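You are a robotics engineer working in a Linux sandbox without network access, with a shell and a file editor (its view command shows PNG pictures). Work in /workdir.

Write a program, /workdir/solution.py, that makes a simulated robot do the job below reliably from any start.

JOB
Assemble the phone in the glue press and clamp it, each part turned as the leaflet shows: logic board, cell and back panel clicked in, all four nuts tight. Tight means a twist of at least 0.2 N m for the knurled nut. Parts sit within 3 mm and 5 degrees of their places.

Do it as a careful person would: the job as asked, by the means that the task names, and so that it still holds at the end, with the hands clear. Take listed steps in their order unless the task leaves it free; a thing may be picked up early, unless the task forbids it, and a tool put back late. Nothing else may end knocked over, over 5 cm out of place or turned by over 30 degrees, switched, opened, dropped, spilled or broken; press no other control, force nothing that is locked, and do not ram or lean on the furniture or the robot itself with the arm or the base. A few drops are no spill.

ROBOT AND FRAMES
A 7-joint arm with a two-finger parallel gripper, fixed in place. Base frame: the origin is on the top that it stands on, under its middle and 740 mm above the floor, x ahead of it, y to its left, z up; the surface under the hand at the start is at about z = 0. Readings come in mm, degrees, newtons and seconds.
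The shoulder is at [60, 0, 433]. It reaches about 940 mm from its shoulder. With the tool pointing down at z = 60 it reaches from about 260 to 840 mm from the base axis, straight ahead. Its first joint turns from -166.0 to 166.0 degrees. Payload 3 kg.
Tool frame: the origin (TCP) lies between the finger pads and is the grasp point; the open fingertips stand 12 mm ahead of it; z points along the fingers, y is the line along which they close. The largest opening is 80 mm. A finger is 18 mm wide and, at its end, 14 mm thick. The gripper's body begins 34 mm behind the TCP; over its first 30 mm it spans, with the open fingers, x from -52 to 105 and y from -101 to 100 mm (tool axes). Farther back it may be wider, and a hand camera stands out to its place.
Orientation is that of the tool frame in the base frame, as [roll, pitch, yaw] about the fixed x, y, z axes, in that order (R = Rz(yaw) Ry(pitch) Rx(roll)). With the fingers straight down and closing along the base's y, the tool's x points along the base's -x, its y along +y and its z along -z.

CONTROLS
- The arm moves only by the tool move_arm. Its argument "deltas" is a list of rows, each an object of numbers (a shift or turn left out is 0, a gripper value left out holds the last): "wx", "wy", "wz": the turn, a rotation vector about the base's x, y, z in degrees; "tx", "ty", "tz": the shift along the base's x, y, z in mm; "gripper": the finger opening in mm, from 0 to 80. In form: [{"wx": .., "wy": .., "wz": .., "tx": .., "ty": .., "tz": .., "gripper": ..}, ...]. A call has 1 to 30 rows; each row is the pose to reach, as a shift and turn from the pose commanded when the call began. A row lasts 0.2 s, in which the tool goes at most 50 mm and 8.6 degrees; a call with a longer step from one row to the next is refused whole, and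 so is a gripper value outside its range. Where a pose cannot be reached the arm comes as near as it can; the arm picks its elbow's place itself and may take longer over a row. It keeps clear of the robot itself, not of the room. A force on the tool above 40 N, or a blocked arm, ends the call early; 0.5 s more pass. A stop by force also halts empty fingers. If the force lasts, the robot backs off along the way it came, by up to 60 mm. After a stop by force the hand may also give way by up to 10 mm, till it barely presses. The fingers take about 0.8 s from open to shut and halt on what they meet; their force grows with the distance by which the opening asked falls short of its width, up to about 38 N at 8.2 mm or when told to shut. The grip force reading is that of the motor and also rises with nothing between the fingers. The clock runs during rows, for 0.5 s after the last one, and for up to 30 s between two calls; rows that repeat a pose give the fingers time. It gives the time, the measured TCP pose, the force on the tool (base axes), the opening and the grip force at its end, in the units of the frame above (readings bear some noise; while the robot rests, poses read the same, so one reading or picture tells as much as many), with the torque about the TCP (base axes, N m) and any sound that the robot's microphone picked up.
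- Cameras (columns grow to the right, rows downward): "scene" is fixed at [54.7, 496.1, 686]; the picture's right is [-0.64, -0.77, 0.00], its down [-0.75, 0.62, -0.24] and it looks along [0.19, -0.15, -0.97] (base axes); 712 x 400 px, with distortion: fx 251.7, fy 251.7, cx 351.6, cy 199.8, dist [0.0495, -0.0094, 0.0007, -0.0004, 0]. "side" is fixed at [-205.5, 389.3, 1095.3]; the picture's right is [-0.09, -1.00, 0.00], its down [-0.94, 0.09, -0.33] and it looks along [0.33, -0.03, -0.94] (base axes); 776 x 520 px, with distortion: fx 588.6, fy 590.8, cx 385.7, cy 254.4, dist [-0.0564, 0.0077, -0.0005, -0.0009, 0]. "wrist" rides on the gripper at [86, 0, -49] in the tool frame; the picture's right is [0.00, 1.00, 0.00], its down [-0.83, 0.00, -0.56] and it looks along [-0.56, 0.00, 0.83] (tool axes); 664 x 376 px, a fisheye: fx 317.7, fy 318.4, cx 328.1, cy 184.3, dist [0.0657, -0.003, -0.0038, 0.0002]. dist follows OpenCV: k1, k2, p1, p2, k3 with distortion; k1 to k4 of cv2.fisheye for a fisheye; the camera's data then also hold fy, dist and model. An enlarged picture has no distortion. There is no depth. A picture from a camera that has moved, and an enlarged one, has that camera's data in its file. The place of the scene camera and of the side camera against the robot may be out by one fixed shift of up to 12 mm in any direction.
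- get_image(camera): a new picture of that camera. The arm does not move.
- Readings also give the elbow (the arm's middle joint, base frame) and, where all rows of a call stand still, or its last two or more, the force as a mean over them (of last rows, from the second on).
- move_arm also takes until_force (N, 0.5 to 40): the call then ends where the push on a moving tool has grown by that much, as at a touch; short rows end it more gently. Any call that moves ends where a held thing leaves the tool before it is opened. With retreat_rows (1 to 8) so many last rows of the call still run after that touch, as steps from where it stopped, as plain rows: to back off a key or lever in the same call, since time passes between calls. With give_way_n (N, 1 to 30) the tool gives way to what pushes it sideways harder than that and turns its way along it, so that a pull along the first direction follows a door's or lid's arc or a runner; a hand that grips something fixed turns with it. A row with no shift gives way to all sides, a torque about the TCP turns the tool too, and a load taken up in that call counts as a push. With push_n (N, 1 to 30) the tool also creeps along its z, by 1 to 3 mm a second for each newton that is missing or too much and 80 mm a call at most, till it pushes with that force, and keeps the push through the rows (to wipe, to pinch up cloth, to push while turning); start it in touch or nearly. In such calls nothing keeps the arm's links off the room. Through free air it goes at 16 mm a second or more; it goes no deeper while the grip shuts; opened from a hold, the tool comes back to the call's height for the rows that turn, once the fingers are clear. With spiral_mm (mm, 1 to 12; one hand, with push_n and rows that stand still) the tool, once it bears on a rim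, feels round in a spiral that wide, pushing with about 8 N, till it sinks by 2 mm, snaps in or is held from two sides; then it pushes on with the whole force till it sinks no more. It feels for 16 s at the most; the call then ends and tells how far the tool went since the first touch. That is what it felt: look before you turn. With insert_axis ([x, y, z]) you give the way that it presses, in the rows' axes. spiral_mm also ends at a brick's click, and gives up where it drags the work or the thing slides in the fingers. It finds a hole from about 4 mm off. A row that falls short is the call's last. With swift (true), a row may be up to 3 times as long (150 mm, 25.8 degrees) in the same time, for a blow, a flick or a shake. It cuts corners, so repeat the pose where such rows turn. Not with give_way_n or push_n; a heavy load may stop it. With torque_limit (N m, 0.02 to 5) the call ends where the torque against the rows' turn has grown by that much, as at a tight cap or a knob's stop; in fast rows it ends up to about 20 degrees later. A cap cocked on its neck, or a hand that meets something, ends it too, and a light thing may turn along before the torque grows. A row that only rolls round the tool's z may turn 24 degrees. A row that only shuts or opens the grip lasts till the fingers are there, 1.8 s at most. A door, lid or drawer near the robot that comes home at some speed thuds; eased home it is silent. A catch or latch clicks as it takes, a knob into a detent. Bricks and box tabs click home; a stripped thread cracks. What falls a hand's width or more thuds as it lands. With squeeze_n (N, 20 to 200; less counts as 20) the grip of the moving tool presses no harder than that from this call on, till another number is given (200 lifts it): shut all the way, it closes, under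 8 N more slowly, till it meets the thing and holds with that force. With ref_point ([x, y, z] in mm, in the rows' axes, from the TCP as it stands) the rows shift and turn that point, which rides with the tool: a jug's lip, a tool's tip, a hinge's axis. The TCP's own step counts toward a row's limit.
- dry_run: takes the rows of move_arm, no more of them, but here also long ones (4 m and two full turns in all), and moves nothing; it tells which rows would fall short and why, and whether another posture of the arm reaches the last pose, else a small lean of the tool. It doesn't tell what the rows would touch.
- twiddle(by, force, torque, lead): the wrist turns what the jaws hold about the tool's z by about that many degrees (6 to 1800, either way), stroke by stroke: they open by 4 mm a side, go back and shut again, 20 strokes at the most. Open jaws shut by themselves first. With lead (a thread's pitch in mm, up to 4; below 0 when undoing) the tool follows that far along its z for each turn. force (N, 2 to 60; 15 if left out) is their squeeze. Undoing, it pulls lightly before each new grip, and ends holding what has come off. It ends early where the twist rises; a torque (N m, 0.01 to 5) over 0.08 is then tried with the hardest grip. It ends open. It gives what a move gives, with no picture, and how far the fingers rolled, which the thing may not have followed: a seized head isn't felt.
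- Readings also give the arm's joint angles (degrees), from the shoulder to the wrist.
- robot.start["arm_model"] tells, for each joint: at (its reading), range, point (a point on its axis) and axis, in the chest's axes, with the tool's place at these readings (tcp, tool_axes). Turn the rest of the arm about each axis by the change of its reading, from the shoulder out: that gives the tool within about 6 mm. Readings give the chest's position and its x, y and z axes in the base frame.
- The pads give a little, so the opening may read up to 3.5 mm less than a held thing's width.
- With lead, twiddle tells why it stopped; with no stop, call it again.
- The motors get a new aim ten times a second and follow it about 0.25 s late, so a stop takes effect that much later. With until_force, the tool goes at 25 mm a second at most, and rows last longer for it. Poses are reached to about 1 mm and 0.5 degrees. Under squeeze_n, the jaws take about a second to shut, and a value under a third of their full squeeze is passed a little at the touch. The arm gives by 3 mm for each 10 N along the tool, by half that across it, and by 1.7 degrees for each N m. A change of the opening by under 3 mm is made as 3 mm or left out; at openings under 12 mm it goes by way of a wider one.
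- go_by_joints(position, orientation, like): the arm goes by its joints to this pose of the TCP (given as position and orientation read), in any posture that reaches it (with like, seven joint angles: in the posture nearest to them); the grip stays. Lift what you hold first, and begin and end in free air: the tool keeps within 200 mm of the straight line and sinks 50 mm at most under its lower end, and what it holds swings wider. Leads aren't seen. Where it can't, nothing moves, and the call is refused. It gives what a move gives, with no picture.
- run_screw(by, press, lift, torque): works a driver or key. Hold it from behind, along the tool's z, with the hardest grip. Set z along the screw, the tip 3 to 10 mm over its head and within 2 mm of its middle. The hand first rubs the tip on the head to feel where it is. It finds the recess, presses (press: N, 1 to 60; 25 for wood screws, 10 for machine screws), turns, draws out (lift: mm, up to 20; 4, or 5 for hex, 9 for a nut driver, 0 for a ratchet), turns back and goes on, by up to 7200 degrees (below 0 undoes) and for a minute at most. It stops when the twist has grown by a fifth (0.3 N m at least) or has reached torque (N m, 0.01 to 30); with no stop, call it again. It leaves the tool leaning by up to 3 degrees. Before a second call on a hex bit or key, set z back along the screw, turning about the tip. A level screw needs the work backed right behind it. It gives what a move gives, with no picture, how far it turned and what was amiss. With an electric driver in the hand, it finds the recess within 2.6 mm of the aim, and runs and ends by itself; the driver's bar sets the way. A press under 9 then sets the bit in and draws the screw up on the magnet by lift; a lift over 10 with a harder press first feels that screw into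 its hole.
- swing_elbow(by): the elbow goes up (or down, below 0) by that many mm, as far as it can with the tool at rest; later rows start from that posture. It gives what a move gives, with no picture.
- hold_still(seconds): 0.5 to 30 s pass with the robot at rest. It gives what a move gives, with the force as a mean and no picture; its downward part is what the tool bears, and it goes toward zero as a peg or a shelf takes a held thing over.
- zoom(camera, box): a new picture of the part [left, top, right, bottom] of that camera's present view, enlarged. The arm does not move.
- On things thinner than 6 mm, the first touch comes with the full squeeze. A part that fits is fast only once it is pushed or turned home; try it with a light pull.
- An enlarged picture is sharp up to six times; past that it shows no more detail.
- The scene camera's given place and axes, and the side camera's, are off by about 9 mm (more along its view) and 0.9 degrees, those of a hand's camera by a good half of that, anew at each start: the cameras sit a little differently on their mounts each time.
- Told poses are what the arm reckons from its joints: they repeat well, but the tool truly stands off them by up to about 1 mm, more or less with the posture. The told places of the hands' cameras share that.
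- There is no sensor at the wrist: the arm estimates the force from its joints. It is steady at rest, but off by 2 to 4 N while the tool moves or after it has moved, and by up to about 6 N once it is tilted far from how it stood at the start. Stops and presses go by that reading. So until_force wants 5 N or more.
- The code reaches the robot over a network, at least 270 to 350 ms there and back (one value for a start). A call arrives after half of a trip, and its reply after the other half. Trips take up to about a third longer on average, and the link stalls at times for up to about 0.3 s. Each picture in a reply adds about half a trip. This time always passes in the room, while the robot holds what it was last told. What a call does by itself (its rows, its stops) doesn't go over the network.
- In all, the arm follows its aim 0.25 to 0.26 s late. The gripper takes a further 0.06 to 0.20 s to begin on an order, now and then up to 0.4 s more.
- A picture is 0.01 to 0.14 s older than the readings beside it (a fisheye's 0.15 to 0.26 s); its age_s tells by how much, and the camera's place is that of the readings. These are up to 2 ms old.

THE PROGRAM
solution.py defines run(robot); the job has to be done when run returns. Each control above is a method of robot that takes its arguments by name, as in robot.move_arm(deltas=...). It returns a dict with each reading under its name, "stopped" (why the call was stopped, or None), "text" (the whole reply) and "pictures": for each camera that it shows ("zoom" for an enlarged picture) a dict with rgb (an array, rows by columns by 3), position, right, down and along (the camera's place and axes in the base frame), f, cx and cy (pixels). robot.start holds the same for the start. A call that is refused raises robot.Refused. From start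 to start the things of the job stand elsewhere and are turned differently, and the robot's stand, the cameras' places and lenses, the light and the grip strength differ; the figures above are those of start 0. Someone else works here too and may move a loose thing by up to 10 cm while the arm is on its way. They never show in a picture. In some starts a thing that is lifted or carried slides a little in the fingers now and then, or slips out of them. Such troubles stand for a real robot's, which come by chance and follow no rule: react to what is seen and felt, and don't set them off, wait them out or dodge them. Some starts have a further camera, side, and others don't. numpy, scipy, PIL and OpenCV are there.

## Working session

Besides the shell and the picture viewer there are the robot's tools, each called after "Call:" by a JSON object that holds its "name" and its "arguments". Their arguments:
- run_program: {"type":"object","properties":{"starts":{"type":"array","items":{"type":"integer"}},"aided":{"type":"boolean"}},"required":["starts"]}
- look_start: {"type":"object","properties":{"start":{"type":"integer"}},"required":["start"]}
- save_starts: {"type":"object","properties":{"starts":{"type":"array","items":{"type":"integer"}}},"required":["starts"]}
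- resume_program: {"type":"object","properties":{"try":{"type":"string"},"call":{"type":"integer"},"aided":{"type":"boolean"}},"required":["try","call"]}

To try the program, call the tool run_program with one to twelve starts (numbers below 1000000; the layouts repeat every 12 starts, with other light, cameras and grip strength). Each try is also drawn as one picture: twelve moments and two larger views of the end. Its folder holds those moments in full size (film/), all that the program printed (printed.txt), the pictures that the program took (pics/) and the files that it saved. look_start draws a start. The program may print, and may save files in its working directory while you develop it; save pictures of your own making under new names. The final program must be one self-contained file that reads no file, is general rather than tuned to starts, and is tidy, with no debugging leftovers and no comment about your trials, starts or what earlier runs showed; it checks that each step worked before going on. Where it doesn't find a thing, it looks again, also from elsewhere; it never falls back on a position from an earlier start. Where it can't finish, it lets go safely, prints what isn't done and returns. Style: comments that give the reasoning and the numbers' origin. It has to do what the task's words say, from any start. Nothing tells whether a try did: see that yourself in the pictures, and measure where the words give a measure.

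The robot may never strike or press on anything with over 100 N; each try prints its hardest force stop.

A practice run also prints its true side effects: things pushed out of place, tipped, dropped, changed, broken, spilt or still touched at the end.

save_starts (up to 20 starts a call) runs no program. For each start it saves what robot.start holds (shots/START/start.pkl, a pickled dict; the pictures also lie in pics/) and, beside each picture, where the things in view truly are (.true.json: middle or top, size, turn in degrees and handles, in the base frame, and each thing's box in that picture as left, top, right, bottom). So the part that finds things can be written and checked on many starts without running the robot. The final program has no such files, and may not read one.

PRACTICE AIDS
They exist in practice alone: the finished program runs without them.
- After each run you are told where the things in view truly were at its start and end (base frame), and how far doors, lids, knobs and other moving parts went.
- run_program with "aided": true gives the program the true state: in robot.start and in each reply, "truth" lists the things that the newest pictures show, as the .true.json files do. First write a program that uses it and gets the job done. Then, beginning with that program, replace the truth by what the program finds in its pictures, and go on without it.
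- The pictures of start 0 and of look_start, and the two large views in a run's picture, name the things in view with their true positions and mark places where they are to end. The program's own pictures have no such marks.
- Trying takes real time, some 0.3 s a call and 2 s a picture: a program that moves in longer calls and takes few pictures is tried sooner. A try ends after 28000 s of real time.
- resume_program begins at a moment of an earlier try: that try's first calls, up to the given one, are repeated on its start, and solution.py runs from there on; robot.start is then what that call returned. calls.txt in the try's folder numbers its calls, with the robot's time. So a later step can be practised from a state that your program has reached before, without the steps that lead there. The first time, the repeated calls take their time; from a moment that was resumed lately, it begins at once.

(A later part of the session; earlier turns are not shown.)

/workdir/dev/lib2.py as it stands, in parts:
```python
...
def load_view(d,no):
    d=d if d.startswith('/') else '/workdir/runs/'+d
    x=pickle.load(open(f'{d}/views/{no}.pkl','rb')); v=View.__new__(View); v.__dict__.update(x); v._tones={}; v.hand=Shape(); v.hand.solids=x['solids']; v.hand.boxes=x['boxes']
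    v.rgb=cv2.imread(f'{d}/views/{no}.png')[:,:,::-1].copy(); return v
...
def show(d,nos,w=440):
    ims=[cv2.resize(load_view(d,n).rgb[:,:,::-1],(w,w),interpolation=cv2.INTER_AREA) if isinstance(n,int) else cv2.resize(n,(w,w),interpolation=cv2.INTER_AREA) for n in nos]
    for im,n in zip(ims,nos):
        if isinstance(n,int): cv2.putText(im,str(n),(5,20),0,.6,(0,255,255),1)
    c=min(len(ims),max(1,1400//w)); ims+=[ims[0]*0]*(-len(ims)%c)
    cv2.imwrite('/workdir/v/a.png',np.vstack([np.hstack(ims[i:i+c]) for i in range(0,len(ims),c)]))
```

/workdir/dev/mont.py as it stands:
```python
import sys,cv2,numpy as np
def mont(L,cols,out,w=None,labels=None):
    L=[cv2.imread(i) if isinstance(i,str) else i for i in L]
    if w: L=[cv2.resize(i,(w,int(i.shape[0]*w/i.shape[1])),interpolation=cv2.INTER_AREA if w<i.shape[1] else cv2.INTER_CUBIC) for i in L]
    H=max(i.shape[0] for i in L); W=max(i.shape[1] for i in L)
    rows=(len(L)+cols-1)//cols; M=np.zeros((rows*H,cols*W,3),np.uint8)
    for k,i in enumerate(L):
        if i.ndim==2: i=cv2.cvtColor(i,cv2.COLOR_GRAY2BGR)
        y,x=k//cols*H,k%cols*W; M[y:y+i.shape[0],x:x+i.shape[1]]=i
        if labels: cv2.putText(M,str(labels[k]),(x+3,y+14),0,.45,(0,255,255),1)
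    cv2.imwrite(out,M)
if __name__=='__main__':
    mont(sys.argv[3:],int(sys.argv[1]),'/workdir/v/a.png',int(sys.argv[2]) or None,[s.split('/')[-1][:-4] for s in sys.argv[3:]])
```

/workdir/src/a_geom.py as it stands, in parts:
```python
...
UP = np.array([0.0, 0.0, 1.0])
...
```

```bash
cd /workdir; ls runs | tail -12; cat dev/sum.py; cat dev/lib2.py; cat dev/lib.py; grep -n "left the tool" runs/02[0-9]_start*/log.txt | cut -c1-260
```

```text
022_start5
022_start6
022_start8
023_start5
024_start8
025_start11
025_start3
025_start4
025_start5
025_start7
025_start8
025_start9
"""condensed view of run logs: python3 dev/sum.py 022"""
import sys,glob,re
for d in sorted(glob.glob(f'/workdir/runs/{sys.argv[1]}*')):
    L=open(d+'/log.txt').read().split('\n'); print('#',d.split('/')[-1],L[-2][:70]); last=None; cur=''
    turns=[]
    for l in L:
        b=l[12:].strip()
        if b.startswith('take ') and not b.startswith('take raised'): cur=b[5:]
        if b.startswith('tighten ->'): turns.append(int(float(b.split()[2])))
        odd=(b.startswith('!') and 'heard: snap' not in b and not b.startswith(('! take raised','! put raised')) or b.startswith(('! take raised','! put raised')) and 'raised' not in (last or '')
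             or b.startswith(('rub','seek','set_aside','find_press_again','Traceback')) or b.startswith(('measure_hold -> False','measure_press -> False','clicks -> False')) or b.startswith('inspect') and 'None' in b)
        if b.startswith('measure_hold -> True'):
            x=[float(t) for t in re.findall(r'\] \[([^\]]*)\]',b)[0].split()]
            odd=max(map(abs,x[:3]))>2 or max(map(abs,x[3:5]))>3
        if odd and b!=last: print('  ',l[:5],cur[:7],b[:125]); last=b
        elif not odd and b.startswith(('take','==')): last=None if b.startswith('==') or 'raised' in (last or '') and 0 else last
    print('   turns',turns,'snaps',sum('heard: snap' in l for l in L))
exec(open('/workdir/dev/lib.py').read())
KN={k.name:k for k in KINDS}
def load_view(d,no):
    d=d if d.startswith('/') else '/workdir/runs/'+d
    x=pickle.load(open(f'{d}/views/{no}.pkl','rb')); v=View.__new__(View); v.__dict__.update(x); v._tones={}; v.hand=Shape(); v.hand.solids=x['solids']; v.hand.boxes=x['boxes']
    v.rgb=cv2.imread(f'{d}/views/{no}.png')[:,:,::-1].copy(); return v
def state_room(d,n):
    st=pickle.load(open(f'/workdir/runs/{d}/state{n}.pkl','rb')); room=Room(load(f"/workdir/shots/{int(d.split('start')[1])%12}/start.pkl"))
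    room.press=st['press']; room.beyond.__dict__.update(st['beyond'])
    for n,p,i in st['things']:
        t=Thing(KN[n],p); t.seat=None if i is None else STEPS[i][1]; room.things.append(t)
    return room
def show(d,nos,w=440):
    ims=[cv2.resize(load_view(d,n).rgb[:,:,::-1],(w,w),interpolation=cv2.INTER_AREA) if isinstance(n,int) else cv2.resize(n,(w,w),interpolation=cv2.INTER_AREA) for n in nos]
    for im,n in zip(ims,nos):
        if isinstance(n,int): cv2.putText(im,str(n),(5,20),0,.6,(0,255,255),1)
    c=min(len(ims),max(1,1400//w)); ims+=[ims[0]*0]*(-len(ims)%c)
    cv2.imwrite('/workdir/v/a.png',np.vstack([np.hstack(ims[i:i+c]) for i in range(0,len(ims),c)]))
import sys,pickle,glob,time,json
sys.path.insert(0,'/workdir/dev')
for _f in sorted(glob.glob('/workdir/src/*.py')): exec(compile(open(_f).read(),_f,'exec'))
from mont import mont
from scipy.optimize import least_squares
np.set_printoptions(precision=2,suppress=True,linewidth=170)
def load(f): return pickle.load(open(sorted(glob.glob(f))[-1],'rb'))
def sh(T): return np.r_[T[:3,3],Rotation.from_matrix(T[:3,:3]).as_euler('xyz',degrees=True)]
def over(v,*ov,im=None,col=(0,255,0),step=.5):
    im=v.rgb[:,:,::-1].copy() if im is None else im
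    for s,T in ov:
        uv=v.project(apply(T,s.seen(apply(inv(T),v.eye),step)[0])); uv=np.rint(uv[v.inside(uv)]).astype(int); im[uv[:,1],uv[:,0]]=col
    return im
TN={'chassis':'phone chassis','camera':'rear camera','buzzer':'buzzer motor','speaker':'ringer speaker','port board':'port board','logic board':'logic board','cell':'pouch cell','back panel':'back panel','pressure plate':'pressure plate','bar':'clamp bar','sleeve':'stop sleeve','nut':'knurled nut'}
def truth(layout,kind):
    out={}
    for f in glob.glob(f'/workdir/shots/{layout%12}/pics/*.true.json'):
        for t in json.load(open(f))['things']:
            if t['name']==TN[kind.name]: out[tuple(t['centre'])]=pose(*t['centre'][:2],t['foot_top_z'][0],t['yaw'])
    return [out[k] for k in sorted(out)]
def mkview(d):
    if isinstance(d,list): return [mkview(x) for x in d]
    if not isinstance(d,dict): return d
    v=View.__new__(View); v.__dict__.update(d); v._tones={}; v.hand=Shape(); v.hand.solids=d.get('solids',[]); v.hand.boxes=d.get('boxes',np.tile([[-1e4]*3,[1e4]*3],(len(v.hand.solids),1,1))); return v
def survey(n): return {k:mkview(x) for k,x in load(f'/workdir/runs/*_start{n}/survey.pkl').items()}
def mkroom(n):
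    S=survey(n); room=Room(load(f'/workdir/shots/{n}/start.pkl')); P=S['P']; P=pose(*P[:2,3],0,yaw_of(P))
    if n in(2,9): P=pose(450,-230,0,180)
    room.press=P; v=S['leaf']; v.camera=v.told@S['fix']; L=S['Lf'] if n in(0,2,9) else fit(LEAFLET,S['Lf'],[v]+S['scan'],(6,6,.5,.2,.2,1.5),stand_shape())[0]; room.set_leaflet(L,4); room.leaf=L
    old=load(f'/tmp/sight_all.pkl')[n]
    for k in KINDS:
        L=[T for s,T in old['nut'][:4]] if k is NUT else [shifted(T,-UP*.0) for T in truth(n,k)]
        for T in L:
            if k is NUT and tilt_of(T)<24: T=pose(*T[:2,3],8*(T[2,3]>4),0)
            if k.period: T=pose(*T[:2,3],16,yaw_of(T))
            room.things.append(Thing(k,T))
    return room
runs/025_start4/log.txt:109: 224    447  ! go_by_joints the held thing left the tool; the commanded pose is now the measured one  [ 476.8 -308.6  100.3] [-0.4  2.5  0.4] gap 0.00
runs/025_start4/log.txt:110: 224    447 ! put raised Trouble('stopped on the way: the held thing left the tool; the commanded pose is now the measured one')
runs/025_start7/log.txt:84: 169    336  ! go_by_joints the held thing left the tool; the commanded pose is now the measured one  [ 343.6 -118.6   90.3] [-0.7  1.6 -0.6] gap 0.00
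runs/025_start7/log.txt:85: 169    336 ! put raised Trouble('stopped on the way: the held thing left the tool; the commanded pose is now the measured one')
runs/025_start7/log.txt:115: 219    424  ! go_by_joints the held thing left the tool; the commanded pose is now the measured one  [ 257.9 -247.1   84.1] [ 0.9  1.1 -0.8] gap 0.00
runs/025_start7/log.txt:116: 219    424 ! put raised Trouble('stopped on the way: the held thing left the tool; the commanded pose is now the measured one')
runs/025_start9/log.txt:176: 327    624  ! move_arm stopped in row 3: the held thing left the tool; the commanded pose is now the measured one  [ 449.6 -230.9   46.8] [ 0.7  1.8 -0.3] gap 3.40
runs/025_start9/log.txt:322: 546   1006  ! go_by_joints the held thing left the tool; the commanded pose is now the measured one ['heard: thud'] [ 122.4 -444.6  201. ] [-1.3  1.8  0.2] gap 0.00
runs/025_start9/log.txt:323: 546   1006 ! put raised Trouble('stopped on the way: the held thing left the tool; the commanded pose is now the measured one')
```

```bash
cd /workdir; sed -n 98,135p runs/025_start4/log.txt | cut -c1-220; echo; sed -n 72,135p runs/025_start7/log.txt | cut -c1-200
```

```text
 211    414 touch -> 22.44 
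 212    415 stands_proud -> False 
 212    415 == done port board in its place real 507 cpu 120
 212    415 take logic board
 212    415  way_to_take -> cost 5.3 lean 1 drop 0.0 q [-15  59   0  90   1  31  53] w 32.80 [ -1.  -0.  12. 180.   0. -90.] [5s]
 216    426  measure -> False [216] [ 706.63 -166.88   16.29   -0.6     0.18 -158.83] sup[0.74, 0.74, 0.74]/13 sure 0.40 
 218    430  measure -> True [216, 218] [ 707.74 -166.88   16.25   -0.1    -0.08 -159.38] sup[0.73, 0.73, 0.76]/14 sure 0.60 [4s]
 221    441  settle -> False [-0.32  0.19 -0.3 ] [-0.01  0.02  0.18] 
 223    444  grasp -> gap 31.90 32.80 38.20 
 223    444 put
 223    444  way_to_put -> cost 5.3 lean 0 drop 13.4 q [-30  40   0 139   0   1  60] 
 224    447  ! go_by_joints the held thing left the tool; the commanded pose is now the measured one  [ 476.8 -308.6  100.3] [-0.4  2.5  0.4] gap 0.00
 224    447 ! put raised Trouble('stopped on the way: the held thing left the tool; the commanded pose is now the measured one')
 225    448 seek logic board [ 476.6  -308.91   88.45]
 227    450  take_stock -> [227] [('logi', 487, -316, -2, -139, 0)] sup[0.59, 0.28, 0.29]/4 sure 0.60 
 227    450 take logic board
 227    450  way_to_take -> NONE w 0  
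 227    450  way_to_take -> NONE w 0  
 231    457  measure -> True [229, 231] [ 486.46 -315.73    6.07  -12.87   10.76 -141.21] sup[0.63, 0.68, 0.71]/13 sure 0.67 [5s]
 231    457  way_to_take -> NONE w 0  
 231    457  way_to_take -> NONE w 0  
 235    469  measure -> True [231, 233, 235] [ 486.41 -316.06    5.71  -12.28   11.04 -140.86] sup[0.61, 0.61, 0.71]/13 sure 0.64 [8s]
 235    469  way_to_take -> NONE w 0  
 235    469  way_to_take -> NONE w 0  
 239    484  measure -> True [235, 237, 239] [ 486.39 -316.2     5.57  -12.14   11.22 -140.72] sup[0.64, 0.61, 0.6]/13 sure 0.65 [7s]
 239    484  way_to_take -> NONE w 0  
 239    484  way_to_take -> NONE w 0  
 243    498  measure -> True [239, 241, 243] [ 486.35 -316.1     5.7   -12.19   11.39 -140.65] sup[0.64, 0.61, 0.62]/13 sure 0.66 [7s]
 243    498  way_to_take -> NONE w 0  
 243    498  way_to_take -> NONE w 0  
 247    511  measure -> True [243, 245, 247] [ 486.3  -315.43    6.71  -13.03   10.03 -141.38] sup[0.6, 0.61, 0.74]/13 sure 0.68 [7s]
 247    511 ! take raised Trouble('no way was found to take it')
 248    520 take logic board
 248    520  way_to_take -> NONE w 0  
 248    520  way_to_take -> NONE w 0  
 252    527  measure -> True [250, 252] [ 486.55 -315.9     5.72  -11.6    10.44 -140.67] sup[0.64, 0.62, 0.73]/13 sure 0.63 [6s]
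 252    527  way_to_take -> NONE w 0  
 252    527  way_to_take -> NONE w 0  

 151    306 . move_arm  along as the tool got  [ 245.4 -162.3   35.9] [ 0.8  0.2 -1. ] gap 0.00
 151    306 touch -> 22.36 
 152    307 stands_proud -> False 
 152    307 == done buzzer in its place real 412 cpu 93
 152    307 take speaker
 152    307  way_to_take -> cost 7.2 lean 8 drop 0.0 q [ 13  39   4 167  -4 -18  23] w 17.10 [  -0.   -0.   15. -180.   -8.  -90.] 
 155    313  measure -> True [155] [277.55  88.44  17.38   0.03  -0.03 -93.1 ] sup[0.97, 0.97, 0.97]/3 sure 0.97 
 157    315  measure -> True [155, 157] [277.44  88.52  16.79  -0.48   0.03 -93.18] sup[0.96, 0.97, 0.94]/3 sure 0.96 
 166    329  settle -> False [-0.24 -0.22  0.17] [-0.12  0.13 -0.01] 
 168    333  grasp -> gap 16.10 17.10 36.40 
 168    333 put
 168    333  way_to_put -> cost 6.0 lean 8 drop 11.5 q [-37  39 -21 158 -31 -12 -25] 
 169    336  ! go_by_joints the held thing left the tool; the commanded pose is now the measured one  [ 343.6 -118.6   90.3] [-0.7  1.6 -0.6] gap 0.00
 169    336 ! put raised Trouble('stopped on the way: the held thing left the tool; the commanded pose is now the measured one')
 170    337 seek speaker [ 344.27 -118.9    75.4 ]
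 172    339  take_stock -> [172] [('spea', 350, -125, 1, -87, 0)] sup[1.0]/1 sure 0.99 
 172    339 take speaker
 172    339  way_to_take -> cost 4.7 lean 0 drop 0.0 q [-23  42   0 157   0 -19 -26] w 17.10 [ -0.   0.  14. 180.   0. -90.] 
 175    345  measure -> True [175] [ 350.38 -125.53    1.04    0.06   -0.1   -87.52] sup[0.95, 0.88, 0.88]/3 sure 0.88 
 177    348  measure -> True [175, 177] [ 350.47 -125.56    0.97   -0.38   -0.02  -87.6 ] sup[0.83, 0.84, 0.84]/3 sure 0.84 
 180    355  settle -> False [-0.15 -0.06  0.43] [ 0.02 -0.18  0.1 ] 
 182    358  grasp -> gap 16.10 17.10 35.60 
 182    358 put
 182    358  way_to_put -> cost 4.5 lean 0 drop 11.2 q [-59  39   0 161   0 -20 -59] 
 186    363  measure_hold -> True [186] [-0.25  0.15  0.25 -1.18 -0.11 -0.19] sup[0.8]/1 sure 0.00
 187    363  measure_press -> True [184, 187] [ 231.7  -200.76    0.56  -89.64] sup[0.87]/1 sure 0.00 
 197    378  settle -> False [-0.13 -0.01 -0.18] [-0.12  0.26 -0.25] 
 197    378  release [ 0.04 -0.19 11.07 -0.26 -0.12 -0.25]
 200    382 inspect -> [200] [ 0.42 -2.04  2.36 -0.31  0.13  0.11] sup[0.71]/1 sure 0.71 
 200    382 way_to_touch -> cost 1.5 lean 0 drop 0.0 q [-58  37   0 162   0 -19 -59] [ 44.8 -16.5  37.  180.    0.  -90. ] 
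 204    391 . move_arm  along as the tool got  [ 216.  -245.8   34.7] [-0.5 -0.9  1.7] gap 0.00
 205    393 . move_arm  along as the tool got  [ 215.9 -245.8   34.7] [-0.4 -0.7  1.3] gap 0.00
 205    393 touch -> 22.14 
 206    395 stands_proud -> False 
 206    395 == done speaker in its place real 465 cpu 99
 206    395 take port board
 206    395  way_to_take -> cost 7.9 lean 9 drop 0.0 q [  4  39   1 168  -1 -18   8] w 17.10 [ -0.  -0.  13. 180.  -8. -90.] 
 209    402  measure -> True [209] [279.04  28.13  16.58  -0.17   0.07 -92.36] sup[0.7, 0.68, 0.69]/14 sure 0.71 
 211    408  measure -> True [209, 211] [279.16  28.33  16.78  -0.49   0.01 -93.07] sup[0.56, 0.84, 0.9]/4 sure 0.82 
 214    415  settle -> False [ 0.25 -0.04 -0.12] [-0.31  0.02  0.12] 
 216    419  grasp -> gap 16.40 17.10 36.00 
 216    419 put
 216    419  way_to_put -> cost 6.7 lean 8 drop 13.4 q [-38  38 -17 156 -29  -8 -24] 
 219    424  ! go_by_joints the held thing left the tool; the commanded pose is now the measured one  [ 257.9 -247.1   84.1] [ 0.9  1.1 -0.8] gap 0.00
 219    424 ! put raised Trouble('stopped on the way: the held thing left the tool; the commanded pose is now the measured one')
 220    426 seek port board [ 257.61 -247.32   70.98]
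 222    428  take_stock -> [222] [('port', 217, -210, 18, 2, 0)] sup[0.62, 0.54, 0.65]/4 sure 0.71 
 222    428 take port board
 222    428  way_to_take -> NONE w 0  
 222    428  way_to_take -> NONE w 0  
 226    436  measure -> True [224, 226] [ 217.25 -210.33   17.66    0.08   -0.1     3.26] sup[0.56, 0.78, 0.76]/4 sure 0.76 
 226    436  way_to_take -> NONE w 0  
 226    436  way_to_take -> NONE w 0  
 230    444  measure -> True [226, 228, 230] [ 217.32 -210.11   17.6     0.11   -0.17    3.21] sup[0.5, 0.77, 0.76]/4 sure 0.76 
 230    444  way_to_take -> NONE w 0  
 230    444  way_to_take -> NONE w 0  
 234    453  measure -> True [230, 232, 234] [ 217.22 -210.31   17.93    0.05   -0.08    3.2 ] sup[0.57, 0.76, 0.74]/4 sure 0.74 
 234    453  way_to_take -> NONE w 0  
 234    453  way_to_take -> NONE w 0  
 238    462  measure -> True [234, 236, 238] [ 217.2  -210.17   17.87    0.05   -0.06    3.2 ] sup[0.58, 0.76, 0.74]/4 sure 0.75 
 238    462  way_to_take -> NONE w 0  
 238    462  way_to_take -> NONE w 0  
 242    470  measure -> True [238, 240, 242] [ 217.08 -210.27   18.04    0.05   -0.03    3.24] sup[0.58, 0.77, 0.75]/4 sure 0.76 
 242    470 ! take raised Trouble('no way was found to take it')
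```

```bash
cd /workdir; sed -n 160,200p runs/025_start9/log.txt | cut -c1-200; echo; sed -n 312,345p runs/025_start9/log.txt | cut -c1-200; ls runs/025_start9; cat runs/025_start9/printed.txt | tail
```

```text
 300    578 touch -> 25.97 
 301    581 . move_arm  along as the tool got  [ 450.  -231.2   38. ] [-1.5  1.8  2.6] gap 0.00
 302    584 . move_arm  along as the tool got  [ 450.1 -231.3   37.9] [-1.1  2.4  5.4] gap 0.00
 303    588 ! move_arm  along as the tool got ['heard: snap'] [ 450.1 -231.3   37. ] [-0.6  2.1  4.4] gap 0.00
 304    589 clicks -> True 
 304    589 == done back panel in its place real 609 cpu 119
 304    589 take pressure plate
 304    589  way_to_take -> cost 0.0 lean 0 drop 0.0 q [-62  39   0 147  -1  -6 -62] w 57.00 [  0.  -1.  15. 180.   0.   0.] 
 307    594  measure -> True [307] [ 241.07 -349.89   14.34   -4.68   -0.04  179.57] sup[0.85, 0.85]/2 sure 0.84 
 309    596  measure -> True [307, 309] [ 240.25 -350.64   16.09    0.24    0.08  179.5 ] sup[0.96, 0.96, 0.98]/3 sure 0.96 
 316    607  settle -> False [-0.24 -0.15 -0.19] [-0.16 -0.02  0.1 ] 
 318    611  grasp -> gap 56.60 57.00 29.90 
 318    611 put
 318    611  way_to_put -> cost 0.0 lean 0 drop 0.0 q [-31  39   0 138   0   3 -30] 
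 322    616  measure_hold -> True [322] [ 0.02 -0.56  0.19 -0.37  0.13 -0.12] sup[0.82]/1 sure 0.00
 323    616  measure_press -> True [320, 323] [ 450.02 -231.08    0.1   179.51] sup[0.89]/1 sure 0.00 
 327    624  ! move_arm stopped in row 3: the held thing left the tool; the commanded pose is now the measured one  [ 449.6 -230.9   46.8] [ 0.7  1.8 -0.3] gap 3.40
 334    633  . move_arm  along as the tool got  [ 450.5 -230.3   46.8] [1.1 0.9 0.6] gap 0.00
 335    634  settle -> False [0.66 0.36 0.18] [ 0.13  0.29 -0.23] 
 336    636  . move_arm  along as the tool got  [ 450.6 -230.3   46.7] [0.9 1.1 0.5] gap 0.00
 337    637  . move_arm  along as the tool got  [ 450.4 -230.3   46.7] [-0.1  0.9  0.6] gap 0.00
 337    637 ! put raised Trouble('it is no longer in the fingers')
 338    640 seek pressure plate [ 450.56 -230.68   32.07]
 340    642  take_stock -> [340] [('pres', 452, -231, 25, 179, 0)] sup[1.0]/1 sure 1.00 
 340    642 take pressure plate
 340    642  way_to_take -> cost 4.0 lean 8 drop 0.0 q [ -31   39   -1  134  -14   15 -197] w 57.00 [  0.   1.  16. 180.   8. 180.] 
 343    650  measure -> True [343] [ 451.13 -231.71   26.15   -0.6    -0.04  179.27] sup[0.85, 0.46, 0.86]/3 sure 0.85 
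 345    653  measure -> True [343, 345] [ 451.1  -232.19   25.43   -0.01   -0.16  179.09] sup[0.85, 0.43, 0.98]/3 sure 0.85 
 352    664  settle -> False [0.01 0.32 0.14] [-0.11 -0.05  0.02] 
 354    668  grasp -> gap 56.30 57.00 30.30 
 354    668 put
 354    668  way_to_put -> cost 2.2 lean 8 drop 0.0 q [ -30   39   -1  134  -14   15 -197] 
 358    672  measure_hold -> True [358] [ 0.75  0.02  0.16  0.01 -0.13  0.39] sup[0.81]/1 sure 0.00
 359    672  measure_press -> True [356, 359] [ 450.03 -231.57    0.5   179.51] sup[0.96]/1 sure 0.00 
 361    677  settle -> False [ 0.1   0.07 -0.21] [ 0.09 -0.02  0.05] 
 362    679  release [-0.38  0.53 -0.01  0.01 -0.08  0.06]
 365    683 inspect -> [365] [-0.46  0.67 -0.55 -0.04 -0.07 -0.05] sup[0.89]/1 sure 0.89 
 365    683 way_to_touch -> cost 0.0 lean 0 drop 0.0 q [ -31   37    0  139    0    4 -120] [  0.   0.  49. 180.   0.  90.] 
 369    693 . move_arm  along as the tool got  [ 450.4 -231.1   46.7] [-0.1  1.   0.6] gap 0.00
 370    695 . move_arm  along as the tool got  [ 450.2 -231.3   46.7] [1.  1.3 0.6] gap 0.00
 370    695 touch -> 34.20 

 534    981 way_to_take -> NONE w 0  
 534    981 way_to_take -> cost 2.2 lean 1 drop 0.0 q [-69  43   1 135   3   3  29] w 25.65 [  -0.    0.   22. -180.    0. -100.] 
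 534    981 take nut
 534    981  way_to_take -> cost 0.1 lean 2 drop 0.0 q [-95  46   0 125  -3   8  78] w 25.65 [  -0.    0.   21. -180.    0. -170.] 
 538    990  measure -> True [538] [  17.62 -520.47    1.     -0.15   -0.06  179.91] sup[0.94, 0.94, 0.95]/3 sure 0.94 
 540    993  measure -> True [538, 540] [  17.71 -520.19    0.87   -0.06   -0.3   179.91] sup[0.9, 0.88, 0.82]/3 sure 0.90 
 543   1000  settle -> False [-0.4  -0.34  0.23] [-0.34  0.15 -0.  ] 
 545   1004  grasp -> gap 24.60 25.65 30.20 
 545   1004 put
 545   1004  way_to_put -> cost 0.0 lean 0 drop 0.0 q [-33  37   0 130   0  13 -22] 
 546   1006  ! go_by_joints the held thing left the tool; the commanded pose is now the measured one ['heard: thud'] [ 122.4 -444.6  201. ] [-1.3  1.8  0.2] gap 0.00
 546   1006 ! put raised Trouble('stopped on the way: the held thing left the tool; the commanded pose is now the measured one')
 547   1008 seek nut [ 121.92 -443.79  179.97]
 549   1010  take_stock -> [549] [('nut', 156, -273, 7, 180, 0), ('nut', 71, -458, -2, 179, 1), ('nut', 229, -429, 0, 180, 0), ('nut', 15, -390, -2, -178, 20)] sup[0.45, 0.67, 0.37]/20 sure 0.66 
 549   1010 way_to_take -> cost 0.1 lean 1 drop 0.0 q [-69  40  -1 162   0 -22  70] w 25.65 [  -0.    0.   21. -180.    0. -140.] 
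 549   1010 way_to_take -> NONE w 0  
 549   1010 way_to_take -> cost 2.2 lean 1 drop 0.0 q [-69  43   1 135   3   3  29] w 25.65 [  -0.    0.   22. -180.    0. -100.] 
 549   1010 way_to_take -> NONE w 0  
 549   1010 take nut
 549   1010  way_to_take -> cost 0.1 lean 1 drop 0.0 q [-69  40  -1 162   0 -22  70] w 25.65 [  -0.    0.   21. -180.    0. -140.] 
 552   1018  measure -> True [552] [ 156.83 -271.57    9.1    -0.09   -0.09  179.96] sup[0.78, 0.82, 0.82]/21 sure 0.83 
 554   1022  measure -> True [552, 554] [ 156.62 -271.27    9.03    0.1    -0.36  179.96] sup[0.85, 0.85, 0.87]/3 sure 0.85 
 561   1033  settle -> False [ 0.55  0.09 -0.03] [ 0.04 -0.14 -0.06] 
 564   1039  ! grasp raised Trouble('the fingers did not shut on it')
 564   1039 ! take raised Trouble('the fingers did not shut on it')
 566   1042 way_to_take -> cost 0.0 lean 0 drop 0.0 q [-69  40   0 162   0 -22  10] w 25.65 [  -0.   -0.   21. -180.    0.  -80.] 
 566   1042 way_to_take -> NONE w 0  
 566   1042 way_to_take -> cost 2.2 lean 1 drop 0.0 q [-69  43   1 135   3   3  29] w 25.65 [  -0.    0.   22. -180.    0. -100.] 
 566   1042 way_to_take -> NONE w 0  
 566   1042 take nut
 566   1042  way_to_take -> cost 0.0 lean 0 drop 0.0 q [-69  40   0 162   0 -22  10] w 25.65 [  -0.   -0.   21. -180.    0.  -80.] 
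 569   1048  measure -> False [569] [ 156.62 -271.27    9.03    0.1    -0.36  179.96] sup[0.12, 0.11]/2 sure 0.03 
 571   1050  measure -> False [569, 571] [ 156.62 -271.27    9.03    0.1    -0.36  179.96] sup[0.1, 0.1]/2 sure 0.03 
 571   1050  measure -> False [571] [ 156.62 -271.27    9.03    0.1    -0.36  179.96] sup[0.11, 0.11]/2 sure 0.03 
calls.txt
film
film.png
log.txt
pics
printed.txt
solution.py
state1010.pkl
state1038.pkl
state1054.pkl
state1070.pkl
state1086.pkl
state131.pkl
state162.pkl
state199.pkl
state242.pkl
state273.pkl
state304.pkl
state34.pkl
state371.pkl
state400.pkl
state429.pkl
state461.pkl
state484.pkl
state505.pkl
state534.pkl
state601.pkl
state632.pkl
state667.pkl
state68.pkl
state693.pkl
state786.pkl
state874.pkl
state942.pkl
state98.pkl
views
pressure plate in its place: it is no longer in the fingers
nut in its place: stopped on the way: the held thing left the tool; the commanded pose is now the measured one
nut in its place: the fingers did not shut on it
nut in its place: it is not where it was seen
Done.
```

```bash
cd /workdir; grep -n "not where" runs/02[0-9]_start*/log.txt | cut -c1-120; python3 - <<'E'
exec(open('dev/lib2.py').read())
show('025_start9',[549,554,569],440)
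a=cv2.imread('v/a.png'); show('025_start4',[227,231,235],440); b=cv2.imread('v/a.png'); cv2.imwrite('v/a.png',np.vstack([a,b]))
E
sed -n 345,360p runs/025_start9/log.txt | cut -c1-200
```

```text
runs/020_start10/log.txt:304: 534    956 ! take raised Trouble('it is not where it was seen')
runs/025_start9/log.txt:346: 571   1050 ! take raised Trouble('it is not where it was seen')
 571   1050  measure -> False [571] [ 156.62 -271.27    9.03    0.1    -0.36  179.96] sup[0.11, 0.11]/2 sure 0.03 
 571   1050 ! take raised Trouble('it is not where it was seen')
 573   1055 seek nut [ 156.62 -271.27    9.03]
 575   1058  take_stock -> [575] [('nut', 71, -458, -2, 179, 1), ('nut', 229, -429, 0, 180, 0), ('nut', 15, -390, -2, -178, 20), ('nut', 132, -192, 14, 179, 1)] sup[0.76]/1 sure 0.76 
 575   1058 way_to_take -> NONE w 0  
 575   1058 way_to_take -> cost 2.2 lean 1 drop 0.0 q [-69  43   1 135   3   3  29] w 25.65 [  -0.    0.   22. -180.    0. -100.] 
 575   1058 way_to_take -> NONE w 0  
 575   1058 way_to_take -> cost 3.3 lean 17 drop 0.0 q [-85  38  21 157  89  -2 -44] w 25.65 [  -1.   -0.   23.  180.  -16. -110.] 
 575   1058 take nut
 575   1058  way_to_take -> cost 2.2 lean 1 drop 0.0 q [-69  43   1 135   3   3  29] w 25.65 [  -0.    0.   22. -180.    0. -100.] 
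 578   1065  measure -> True [578] [ 229.75 -427.85    0.92    0.02    0.13  179.67] sup[0.88, 0.86, 0.88]/3 sure 0.88 
 580   1067  measure -> True [578, 580] [ 229.64 -427.64    0.96    0.12    0.01  179.67] sup[0.89, 0.89, 0.9]/3 sure 0.89 
 585   1076  settle -> False [ 0.41 -0.13 -0.26] [ 0.3  -0.12  0.13] 
 587   1080  grasp -> gap 24.40 25.65 30.30 
 587   1080 put
 587   1080  way_to_put -> cost 0.0 lean 0 drop 0.0 q [-33  37   0 130   0  13  87] 
```

View /workdir/v/a.png

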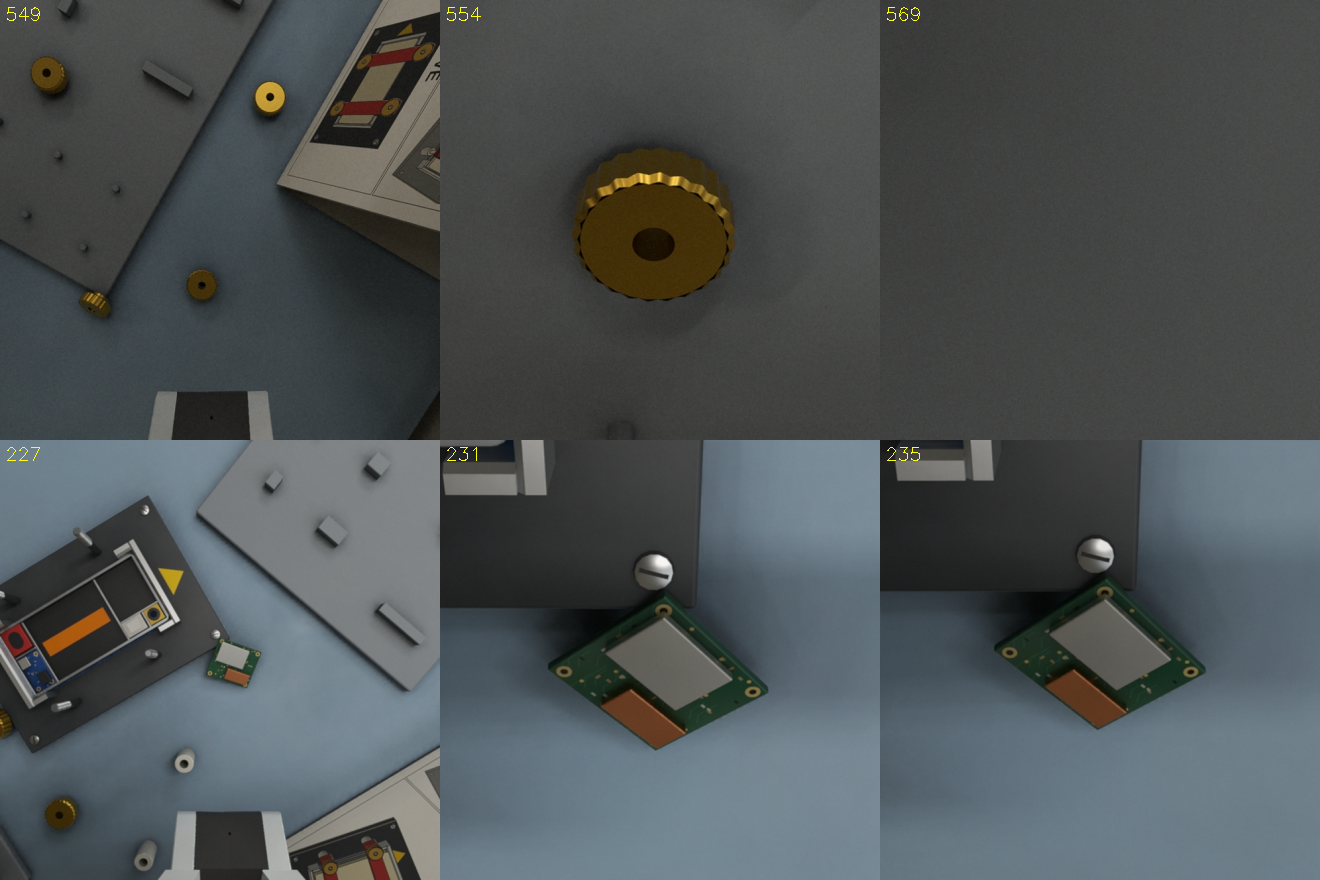

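```bash
cd /workdir; grep -n "take sleeve" runs/025_start5/log.txt | head -5; python3 dev/sum.py 025_start5 | head -30 | cut -c1-170; tail -32 runs/025_start5/log.txt | cut -c1-230; tail -12 runs/025_start8/log.txt | cut -c1-200; sed -n 295,310p runs/020_start10/log.txt | cut -c1-200
```

```text
195: 352    658 take sleeve
213: 378    701 take sleeve
231: 416    759 take sleeve
246: 443    810 take sleeve
255: 454    824 take sleeve
# 025_start5  574    971 ! move_arm  ["out of reach, approached as far as the arm c
    449  sleeve ! move_arm  ["out of reach, approached as far as the arm can: row 1 (row 1: the arm would meet the robot's body; short by 6."
    450  sleeve ! move_arm  ["out of reach, approached as far as the arm can: row 1 (row 1: the arm would meet the robot's body; short by 4."
    451  sleeve ! move_arm  ["out of reach, approached as far as the arm can: row 3 (row 3: the arm would meet the robot's body; short by 4."
    452  sleeve ! grasp raised Trouble('the fingers met something beside it')
    460  sleeve ! move_arm  ["out of reach, approached as far as the arm can: row 1 (row 1: the arm would meet the robot's body; short by 4."
    461  sleeve ! move_arm  ["out of reach, approached as far as the arm can: row 1 (row 1: the arm would meet the robot's body; short by 3."
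    462  sleeve ! move_arm  ["out of reach, approached as far as the arm can: row 3 (row 3: the arm would meet the robot's body; short by 4."
    463  sleeve ! grasp raised Trouble('the fingers met something beside it')
    476  sleeve ! move_arm  ["out of reach, approached as far as the arm can: row 1 (row 1: the arm would meet the robot's body; short by 4."
    477  sleeve ! move_arm  ["out of reach, approached as far as the arm can: row 2 (row 2: the arm would meet the robot's body; short by 7."
    478  sleeve ! move_arm  ["out of reach, approached as far as the arm can: row 3 (row 3: the arm would meet the robot's body; short by 4."
    479  sleeve ! grasp raised Trouble('the fingers met something beside it')
    492  sleeve ! move_arm  ["out of reach, approached as far as the arm can: row 1 (row 1: the arm would meet the robot's body; short by 5."
    493  sleeve ! move_arm  ["out of reach, approached as far as the arm can: row 2 (row 2: the arm would meet the robot's body; short by 7."
    494  sleeve ! move_arm  ["out of reach, approached as far as the arm can: row 3 (row 3: the arm would meet the robot's body; short by 4."
    495  sleeve ! grasp raised Trouble('the fingers met something beside it')
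    503  sleeve ! move_arm  ["out of reach, approached as far as the arm can: row 1 (row 1: the arm would meet the robot's body; short by 4."
    504  sleeve ! move_arm  ["out of reach, approached as far as the arm can: row 1 (row 1: the arm would meet the robot's body; short by 3."
    505  sleeve ! move_arm  ["out of reach, approached as far as the arm can: row 3 (row 3: the arm would meet the robot's body; short by 4."
    506  sleeve ! grasp raised Trouble('the fingers met something beside it')
    519  sleeve ! move_arm  ["out of reach, approached as far as the arm can: row 1 (row 1: the arm would meet the robot's body; short by 6."
    520  sleeve ! move_arm  ["out of reach, approached as far as the arm can: row 2 (row 2: the arm would meet the robot's body; short by 6."
    521  sleeve ! move_arm  ["out of reach, approached as far as the arm can: row 3 (row 3: the arm would meet the robot's body; short by 4."
    522  sleeve ! grasp raised Trouble('the fingers met something beside it')
    530  sleeve ! move_arm  ["out of reach, approached as far as the arm can: row 1 (row 1: the arm would meet the robot's body; short by 5."
    531  sleeve ! move_arm  ["out of reach, approached as far as the arm can: row 1 (row 1: the arm would meet the robot's body; short by 4."
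    532  sleeve ! move_arm  ["out of reach, approached as far as the arm can: row 2 (row 2: the arm would meet the robot's body; short by 3."
    533  sleeve ! grasp raised Trouble('the fingers met something beside it')
    541  sleeve ! move_arm  ["out of reach, approached as far as the arm can: row 1 (row 1: the arm would meet the robot's body; short by 4."
 533    921 ! take raised Trouble('the fingers met something beside it')
 535    924 take sleeve
 535    924  way_to_take -> cost 43.3 lean 54 drop 0.0 q [ 16  42   1 156  15  37  -5] w 15.09 [ -3.   2.  31. 180. -54. -40.] 
 538    927  measure -> True [538] [ 165.79   47.56    0.17    0.     -0.13 -135.23] sup[0.92, 0.92, 0.92]/3 sure 0.90 
 540    929  measure -> True [538, 540] [ 165.92   47.63    0.34   -0.02   -0.16 -135.23] sup[0.92, 0.92, 0.93]/3 sure 0.90 
 541    931  ! move_arm  ["out of reach, approached as far as the arm can: row 1 (row 1: the arm would meet the robot's body; short by 4."] [168.7  48.3  90.8] [ 1.  -2.9  1.1] gap 21.80
 542    932  ! move_arm  ["out of reach, approached as far as the arm can: row 1 (row 1: the arm would meet the robot's body; short by 3."] [168.8  48.5  89.7] [ 0.8 -1.3  0.5] gap 21.80
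 543    933  ! move_arm  ["out of reach, approached as far as the arm can: row 3 (row 3: the arm would meet the robot's body; short by 4."] [168.8  48.4  89.7] [ 0.9 -1.4  0.5] gap 21.80
 544    934  ! grasp raised Trouble('the fingers met something beside it')
 544    934 ! take raised Trouble('the fingers met something beside it')
 546    937 take sleeve
 546    937  way_to_take -> cost 47.3 lean 54 drop 0.0 q [ 16  41   1 156  15  37  -5] w 15.09 [ -3.   2.  31. 180. -54. -40.] 
 549    940  measure -> True [549] [ 165.37   47.43    0.21    0.1    -0.16 -135.23] sup[0.96, 0.96, 0.96]/3 sure 0.94 
 551    942  measure -> True [549, 551] [ 165.61   47.52    0.45    0.08   -0.22 -135.23] sup[0.95, 0.95, 0.93]/3 sure 0.93 
 552    944  ! move_arm  ["out of reach, approached as far as the arm can: row 1 (row 1: the arm would meet the robot's body; short by 4."] [169.5  48.3  90.8] [ 1.3 -1.5  0.7] gap 21.80
 553    945  ! move_arm  ["out of reach, approached as far as the arm can: row 2 (row 2: the arm would meet the robot's body; short by 6."] [169.2  48.4  88.9] [ 0.9 -1.4  0.5] gap 21.80
 554    946  ! move_arm  ["out of reach, approached as far as the arm can: row 2 (row 2: the arm would meet the robot's body; short by 3."] [169.1  48.4  88.9] [ 0.9 -1.6  0.5] gap 21.80
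 555    948  ! grasp raised Trouble('the fingers met something beside it')
 555    948 ! take raised Trouble('the fingers met something beside it')
 557    950 take sleeve
 557    950  way_to_take -> cost 49.8 lean 54 drop 0.0 q [ 16  42   1 156  15  36  -5] w 15.09 [  -3.    2.   27. -180.  -54.  -40.] 
 560    953  measure -> True [560] [ 165.63   47.75    0.03   -0.04   -0.12 -135.23] sup[0.9, 0.9, 0.9]/3 sure 0.89 
 562    955  measure -> True [560, 562] [ 165.62   47.61    0.1    -0.05   -0.14 -135.23] sup[0.91, 0.91, 0.91]/3 sure 0.89 
 562    955  way_to_take -> cost 51.3 lean 54 drop 0.0 q [ 16  42   1 156  15  37  -5] w 15.09 [ -3.   2.  31. 180. -54. -40.] 
 565    960  measure -> True [562, 565] [ 165.61   47.54    0.07   -0.03   -0.14 -135.23] sup[0.91, 0.92, 0.92]/3 sure 0.90 
 567    962  measure -> True [562, 565, 567] [ 165.64   47.54    0.06   -0.02   -0.15 -135.23] sup[0.91, 0.91, 0.91]/3 sure 0.89 
 568    963  ! move_arm  ["out of reach, approached as far as the arm can: row 1 (row 1: the arm would meet the robot's body; short by 5."] [168.5  48.1  90.4] [ 2.5 -0.8 -0.3] gap 21.80
 569    964  ! move_arm  ["out of reach, approached as far as the arm can: row 1 (row 1: the arm would meet the robot's body; short by 3."] [168.3  48.   90.5] [ 2.5 -0.8 -0.5] gap 21.80
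 570    966  ! move_arm  ["out of reach, approached as far as the arm can: row 3 (row 3: the arm would meet the robot's body; short by 4."] [168.3  48.   90.5] [ 2.5 -0.9 -0.4] gap 21.80
 571    967  ! grasp raised Trouble('the fingers met something beside it')
 571    967 ! take raised Trouble('the fingers met something beside it')
 574    971 ! move_arm  ["out of reach, approached as far as the arm can: row 3 (row 3: the arm would meet the robot's body; short by 18"] [169.5  48.5 140.5] [ 1.6 -1.4 -1.6] gap 24.80
  File "solution.py", line 608, in go_by_joints
    self.note(self.robot.go_by_joints(
              ~~~~~~~~~~~~~~~~~~~~~~~^
        position=goal[:3, 3].tolist(), like=np.asarray(like, float).tolist(),
        ^^^^^^^^^^^^^^^^^^^^^^^^^^^^^^^^^^^^^^^^^^^^^^^^^^^^^^^^^^^^^^^^^^^^^
        orientation=Rotation.from_matrix(goal[:3, :3]).as_euler("xyz", degrees=True).tolist()))
        ^^^^^^^^^^^^^^^^^^^^^^^^^^^^^^^^^^^^^^^^^^^^^^^^^^^^^^^^^^^^^^^^^^^^^^^^^^^^^^^^^^^^^^
  File "solution.py", line 1903, in f
    except s.r.Refused as e: L('!REFUSED',k,str(e)[:30],G.last['joint angles'],np.round(kw.get('like',0)),np.round(kw.get('position',0))); raise
                                                        ~~~~~~^^^^^^^^^^^^^^^^
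KeyError: 'joint angles'

 529    949 way_to_take -> cost 0.1 lean 1 drop 0.0 q [-14  40   2 154   0 -14 -93] w 25.65 [  0.  -0.  21. 180.   0.  80.] 
 529    949 way_to_take -> cost 1.7 lean 9 drop 0.0 q [ -21   39    1  164   -1  -14 -179] w 25.65 [   0.    0.   22. -180.    8.  160.] 
 529    949 way_to_take -> cost 0.1 lean 2 drop 0.0 q [-97  41  -2 139  -3  -1  76] w 25.65 [  -0.    0.   21. -180.    0. -170.] 
 529    949 way_to_take -> cost 0.0 lean 0 drop 0.0 q [ -97   38    0  152    0  -10 -108] w 25.65 [  0.  -0.  21. 180.   0.  10.] 
 529    949 take nut
 529    949  way_to_take -> cost 0.0 lean 0 drop 0.0 q [ -97   38    0  152    0  -10 -108] w 25.65 [  0.  -0.  21. 180.   0.  10.] 
 532    954  measure -> False [532] [  17.6  -357.84    8.88   -0.18    0.26 -179.41] sup[0.11, 0.11]/2 sure 0.03 
 534    956  measure -> False [532, 534] [  17.6  -357.84    8.88   -0.18    0.26 -179.41] sup[0.08, 0.08]/2 sure 0.02 
 534    956  measure -> False [534] [  17.6  -357.84    8.88   -0.18    0.26 -179.41] sup[0.08, 0.08]/2 sure 0.02 
 534    956 ! take raised Trouble('it is not where it was seen')
 536    961 seek nut [  17.6  -357.84    8.88]
 538    964  take_stock -> [538] [('nut', 394, -63, 3, 180, 1), ('nut', 294, -80, 1, 180, 1), ('nut', -8, -437, 5, 180, 1), ('nut', 54, -320, 7, 180, 1)] sup[0.98]/1 sure 0.98 
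 538    964 way_to_take -> cost 0.1 lean 1 drop 0.0 q [-14  40   2 154   0 -14 -93] w 25.65 [  0.  -0.  21. 180.   0.  80.] 
 538    964 way_to_take -> cost 1.7 lean 9 drop 0.0 q [ -21   39    1  164   -1  -14 -179] w 25.65 [   0.    0.   22. -180.    8.  160.] 
 538    964 way_to_take -> cost 0.1 lean 2 drop 0.0 q [-97  41  -2 139  -3  -1  76] w 25.65 [  -0.    0.   21. -180.    0. -170.] 
 538    964 way_to_take -> cost 0.1 lean 1 drop 0.0 q [ -92   38    0  157    0  -14 -161] w 25.65 [  0.  -0.  21. 180.   0.  70.] 
```

```bash
cd /workdir
python3 - <<'E'
exec(open('dev/lib2.py').read())
v=load_view('025_start4',235)
for t in v.truth: print(t)
v=load_view('025_start9',549)
for t in v.truth:
    if 'nut' in t['name']: print(t)
E
cat dev/sub.py dev/t9.py dev/build.py; nproc; free -g | head -2
```

```text
{'name': 'phone chassis', 'centre': [400.0, -231.0, 19.0], 'size': [124.0, 58.0, 8.0], 'yaw': -180.0, 'tilt': 0, 'foot_top_z': [15.0, 23.0]}
{'name': 'rear camera', 'centre': [452.0, -250.0, 20.0], 'size': [13.0, 13.0, 5.0], 'yaw': -180.0, 'tilt': 0, 'foot_top_z': [18.0, 23.0]}
{'name': 'buzzer motor', 'centre': [434.0, -250.0, 20.0], 'size': [17.0, 13.0, 4.0], 'yaw': 180.0, 'tilt': 0, 'foot_top_z': [18.0, 22.0]}
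{'name': 'ringer speaker', 'centre': [348.0, -214.0, 20.0], 'size': [17.0, 20.0, 5.0], 'yaw': -180.0, 'tilt': 0, 'foot_top_z': [18.0, 23.0]}
{'name': 'port board', 'centre': [349.0, -242.0, 20.0], 'size': [17.0, 30.0, 4.0], 'yaw': 179.0, 'tilt': 0, 'foot_top_z': [18.0, 22.0]}
{'name': 'pressure plate', 'centre': [161.0, -348.0, 21.0], 'size': [123.0, 57.0, 10.0], 'yaw': 180.0, 'tilt': 0, 'foot_top_z': [16.0, 26.0]}
{'name': 'clamp bar', 'centre': [202.0, -226.0, 21.0], 'size': [20.0, 118.0, 10.0], 'yaw': 180.0, 'tilt': 0, 'foot_top_z': [16.0, 26.0]}
{'name': 'clamp bar', 'centre': [132.0, -225.0, 21.0], 'size': [20.0, 118.0, 10.0], 'yaw': 180.0, 'tilt': 0, 'foot_top_z': [16.0, 26.0]}
{'name': 'stop sleeve', 'centre': [274.0, -124.0, 12.0], 'size': [15.0, 15.0, 23.0], 'yaw': 56.0, 'tilt': 0, 'foot_top_z': [0.0, 23.0]}
{'name': 'stop sleeve', 'centre': [169.0, -425.0, 12.0], 'size': [15.0, 15.0, 23.0], 'yaw': -84.0, 'tilt': 0, 'foot_top_z': [0.0, 23.0]}
{'name': 'stop sleeve', 'centre': [413.0, -364.0, 12.0], 'size': [15.0, 15.0, 23.0], 'yaw': -153.0, 'tilt': 0, 'foot_top_z': [0.0, 23.0]}
{'name': 'stop sleeve', 'centre': [342.0, -418.0, 12.0], 'size': [15.0, 15.0, 23.0], 'yaw': -36.0, 'tilt': 0, 'foot_top_z': [0.0, 23.0]}
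{'name': 'logic board', 'centre': [488.0, -315.0, 9.0], 'size': [33.0, 37.0, 4.0], 'yaw': -141.0, 'tilt': 16, 'foot_top_z': [0.0, 18.0]}
{'name': 'pouch cell', 'centre': [782.0, -149.0, 18.0], 'size': [63.0, 53.0, 5.0], 'yaw': -159.0, 'tilt': 0, 'foot_top_z': [16.0, 21.0]}
{'name': 'back panel', 'centre': [806.0, -284.0, 17.0], 'size': [124.0, 58.0, 2.0], 'yaw': -159.0, 'tilt': 0, 'foot_top_z': [16.0, 18.0]}
{'name': 'knurled nut', 'centre': [213.0, -74.0, 7.0], 'size': [26.0, 26.0, 13.0], 'yaw': 2.0, 'tilt': 0, 'foot_top_z': [0.0, 13.0]}
{'name': 'knurled nut', 'centre': [14.0, -387.0, 12.0], 'size': [26.0, 26.0, 13.0], 'yaw': -62.0, 'tilt': 51, 'foot_top_z': [-7.0, 30.0]}
def sub(f,a,b):
    f='/workdir/'+f; s=open(f).read(); assert s.count(a)==1,(f,a,s.count(a)); open(f,'w').write(s.replace(a,b))
exec(open('/workdir/dev/lib.py').read())
for n in map(int,sys.argv[1:]):
    room=mkroom(n); pl=Planner(room); t=time.time(); line=''
    for kind,seat in STEPS:
        th=next(x for x in room.things if x.kind is kind and x.seat is None); G=room.press@seat
        way,w=pl.way_to_take(th,G)
        if way.tool is None:
            way,w=pl.way_to_take(th); line+=f' {kind.name[:4]}:NONE({way.cost:.0f})'
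        else:
            H=inv(way.tool)@th.place; p=pl.way_to_put(th,H,w,[G]); g=inv(H)
            line+=f' {kind.name[:4]}:{way.cost:.0f}'+(f'p{180-tilt_of(g):.0f}' if tilt_of(g)<179 else '')+(f'd{p.drop:.0f}' if p.drop else '')
        th.place=G; th.seat=seat
    print(n,round(time.time()-t),line,flush=True)
import glob,sys
src=[open(f).read().rstrip('\n') for f in sorted(glob.glob('/workdir/src/*.py'))]
txt=src[0]
for s in src[1:]: txt+='\n\n\n'+s.lstrip('\n')
for f in sys.argv[1:]: txt+='\n\n\n'+open(f).read()
open('/workdir/solution.py','w').write(txt.rstrip('\n')+'\n')
compile(txt,'s','exec')
2
               total        used        free      shared  buff/cache   available
Mem:               3           0           3           0           0           3
```

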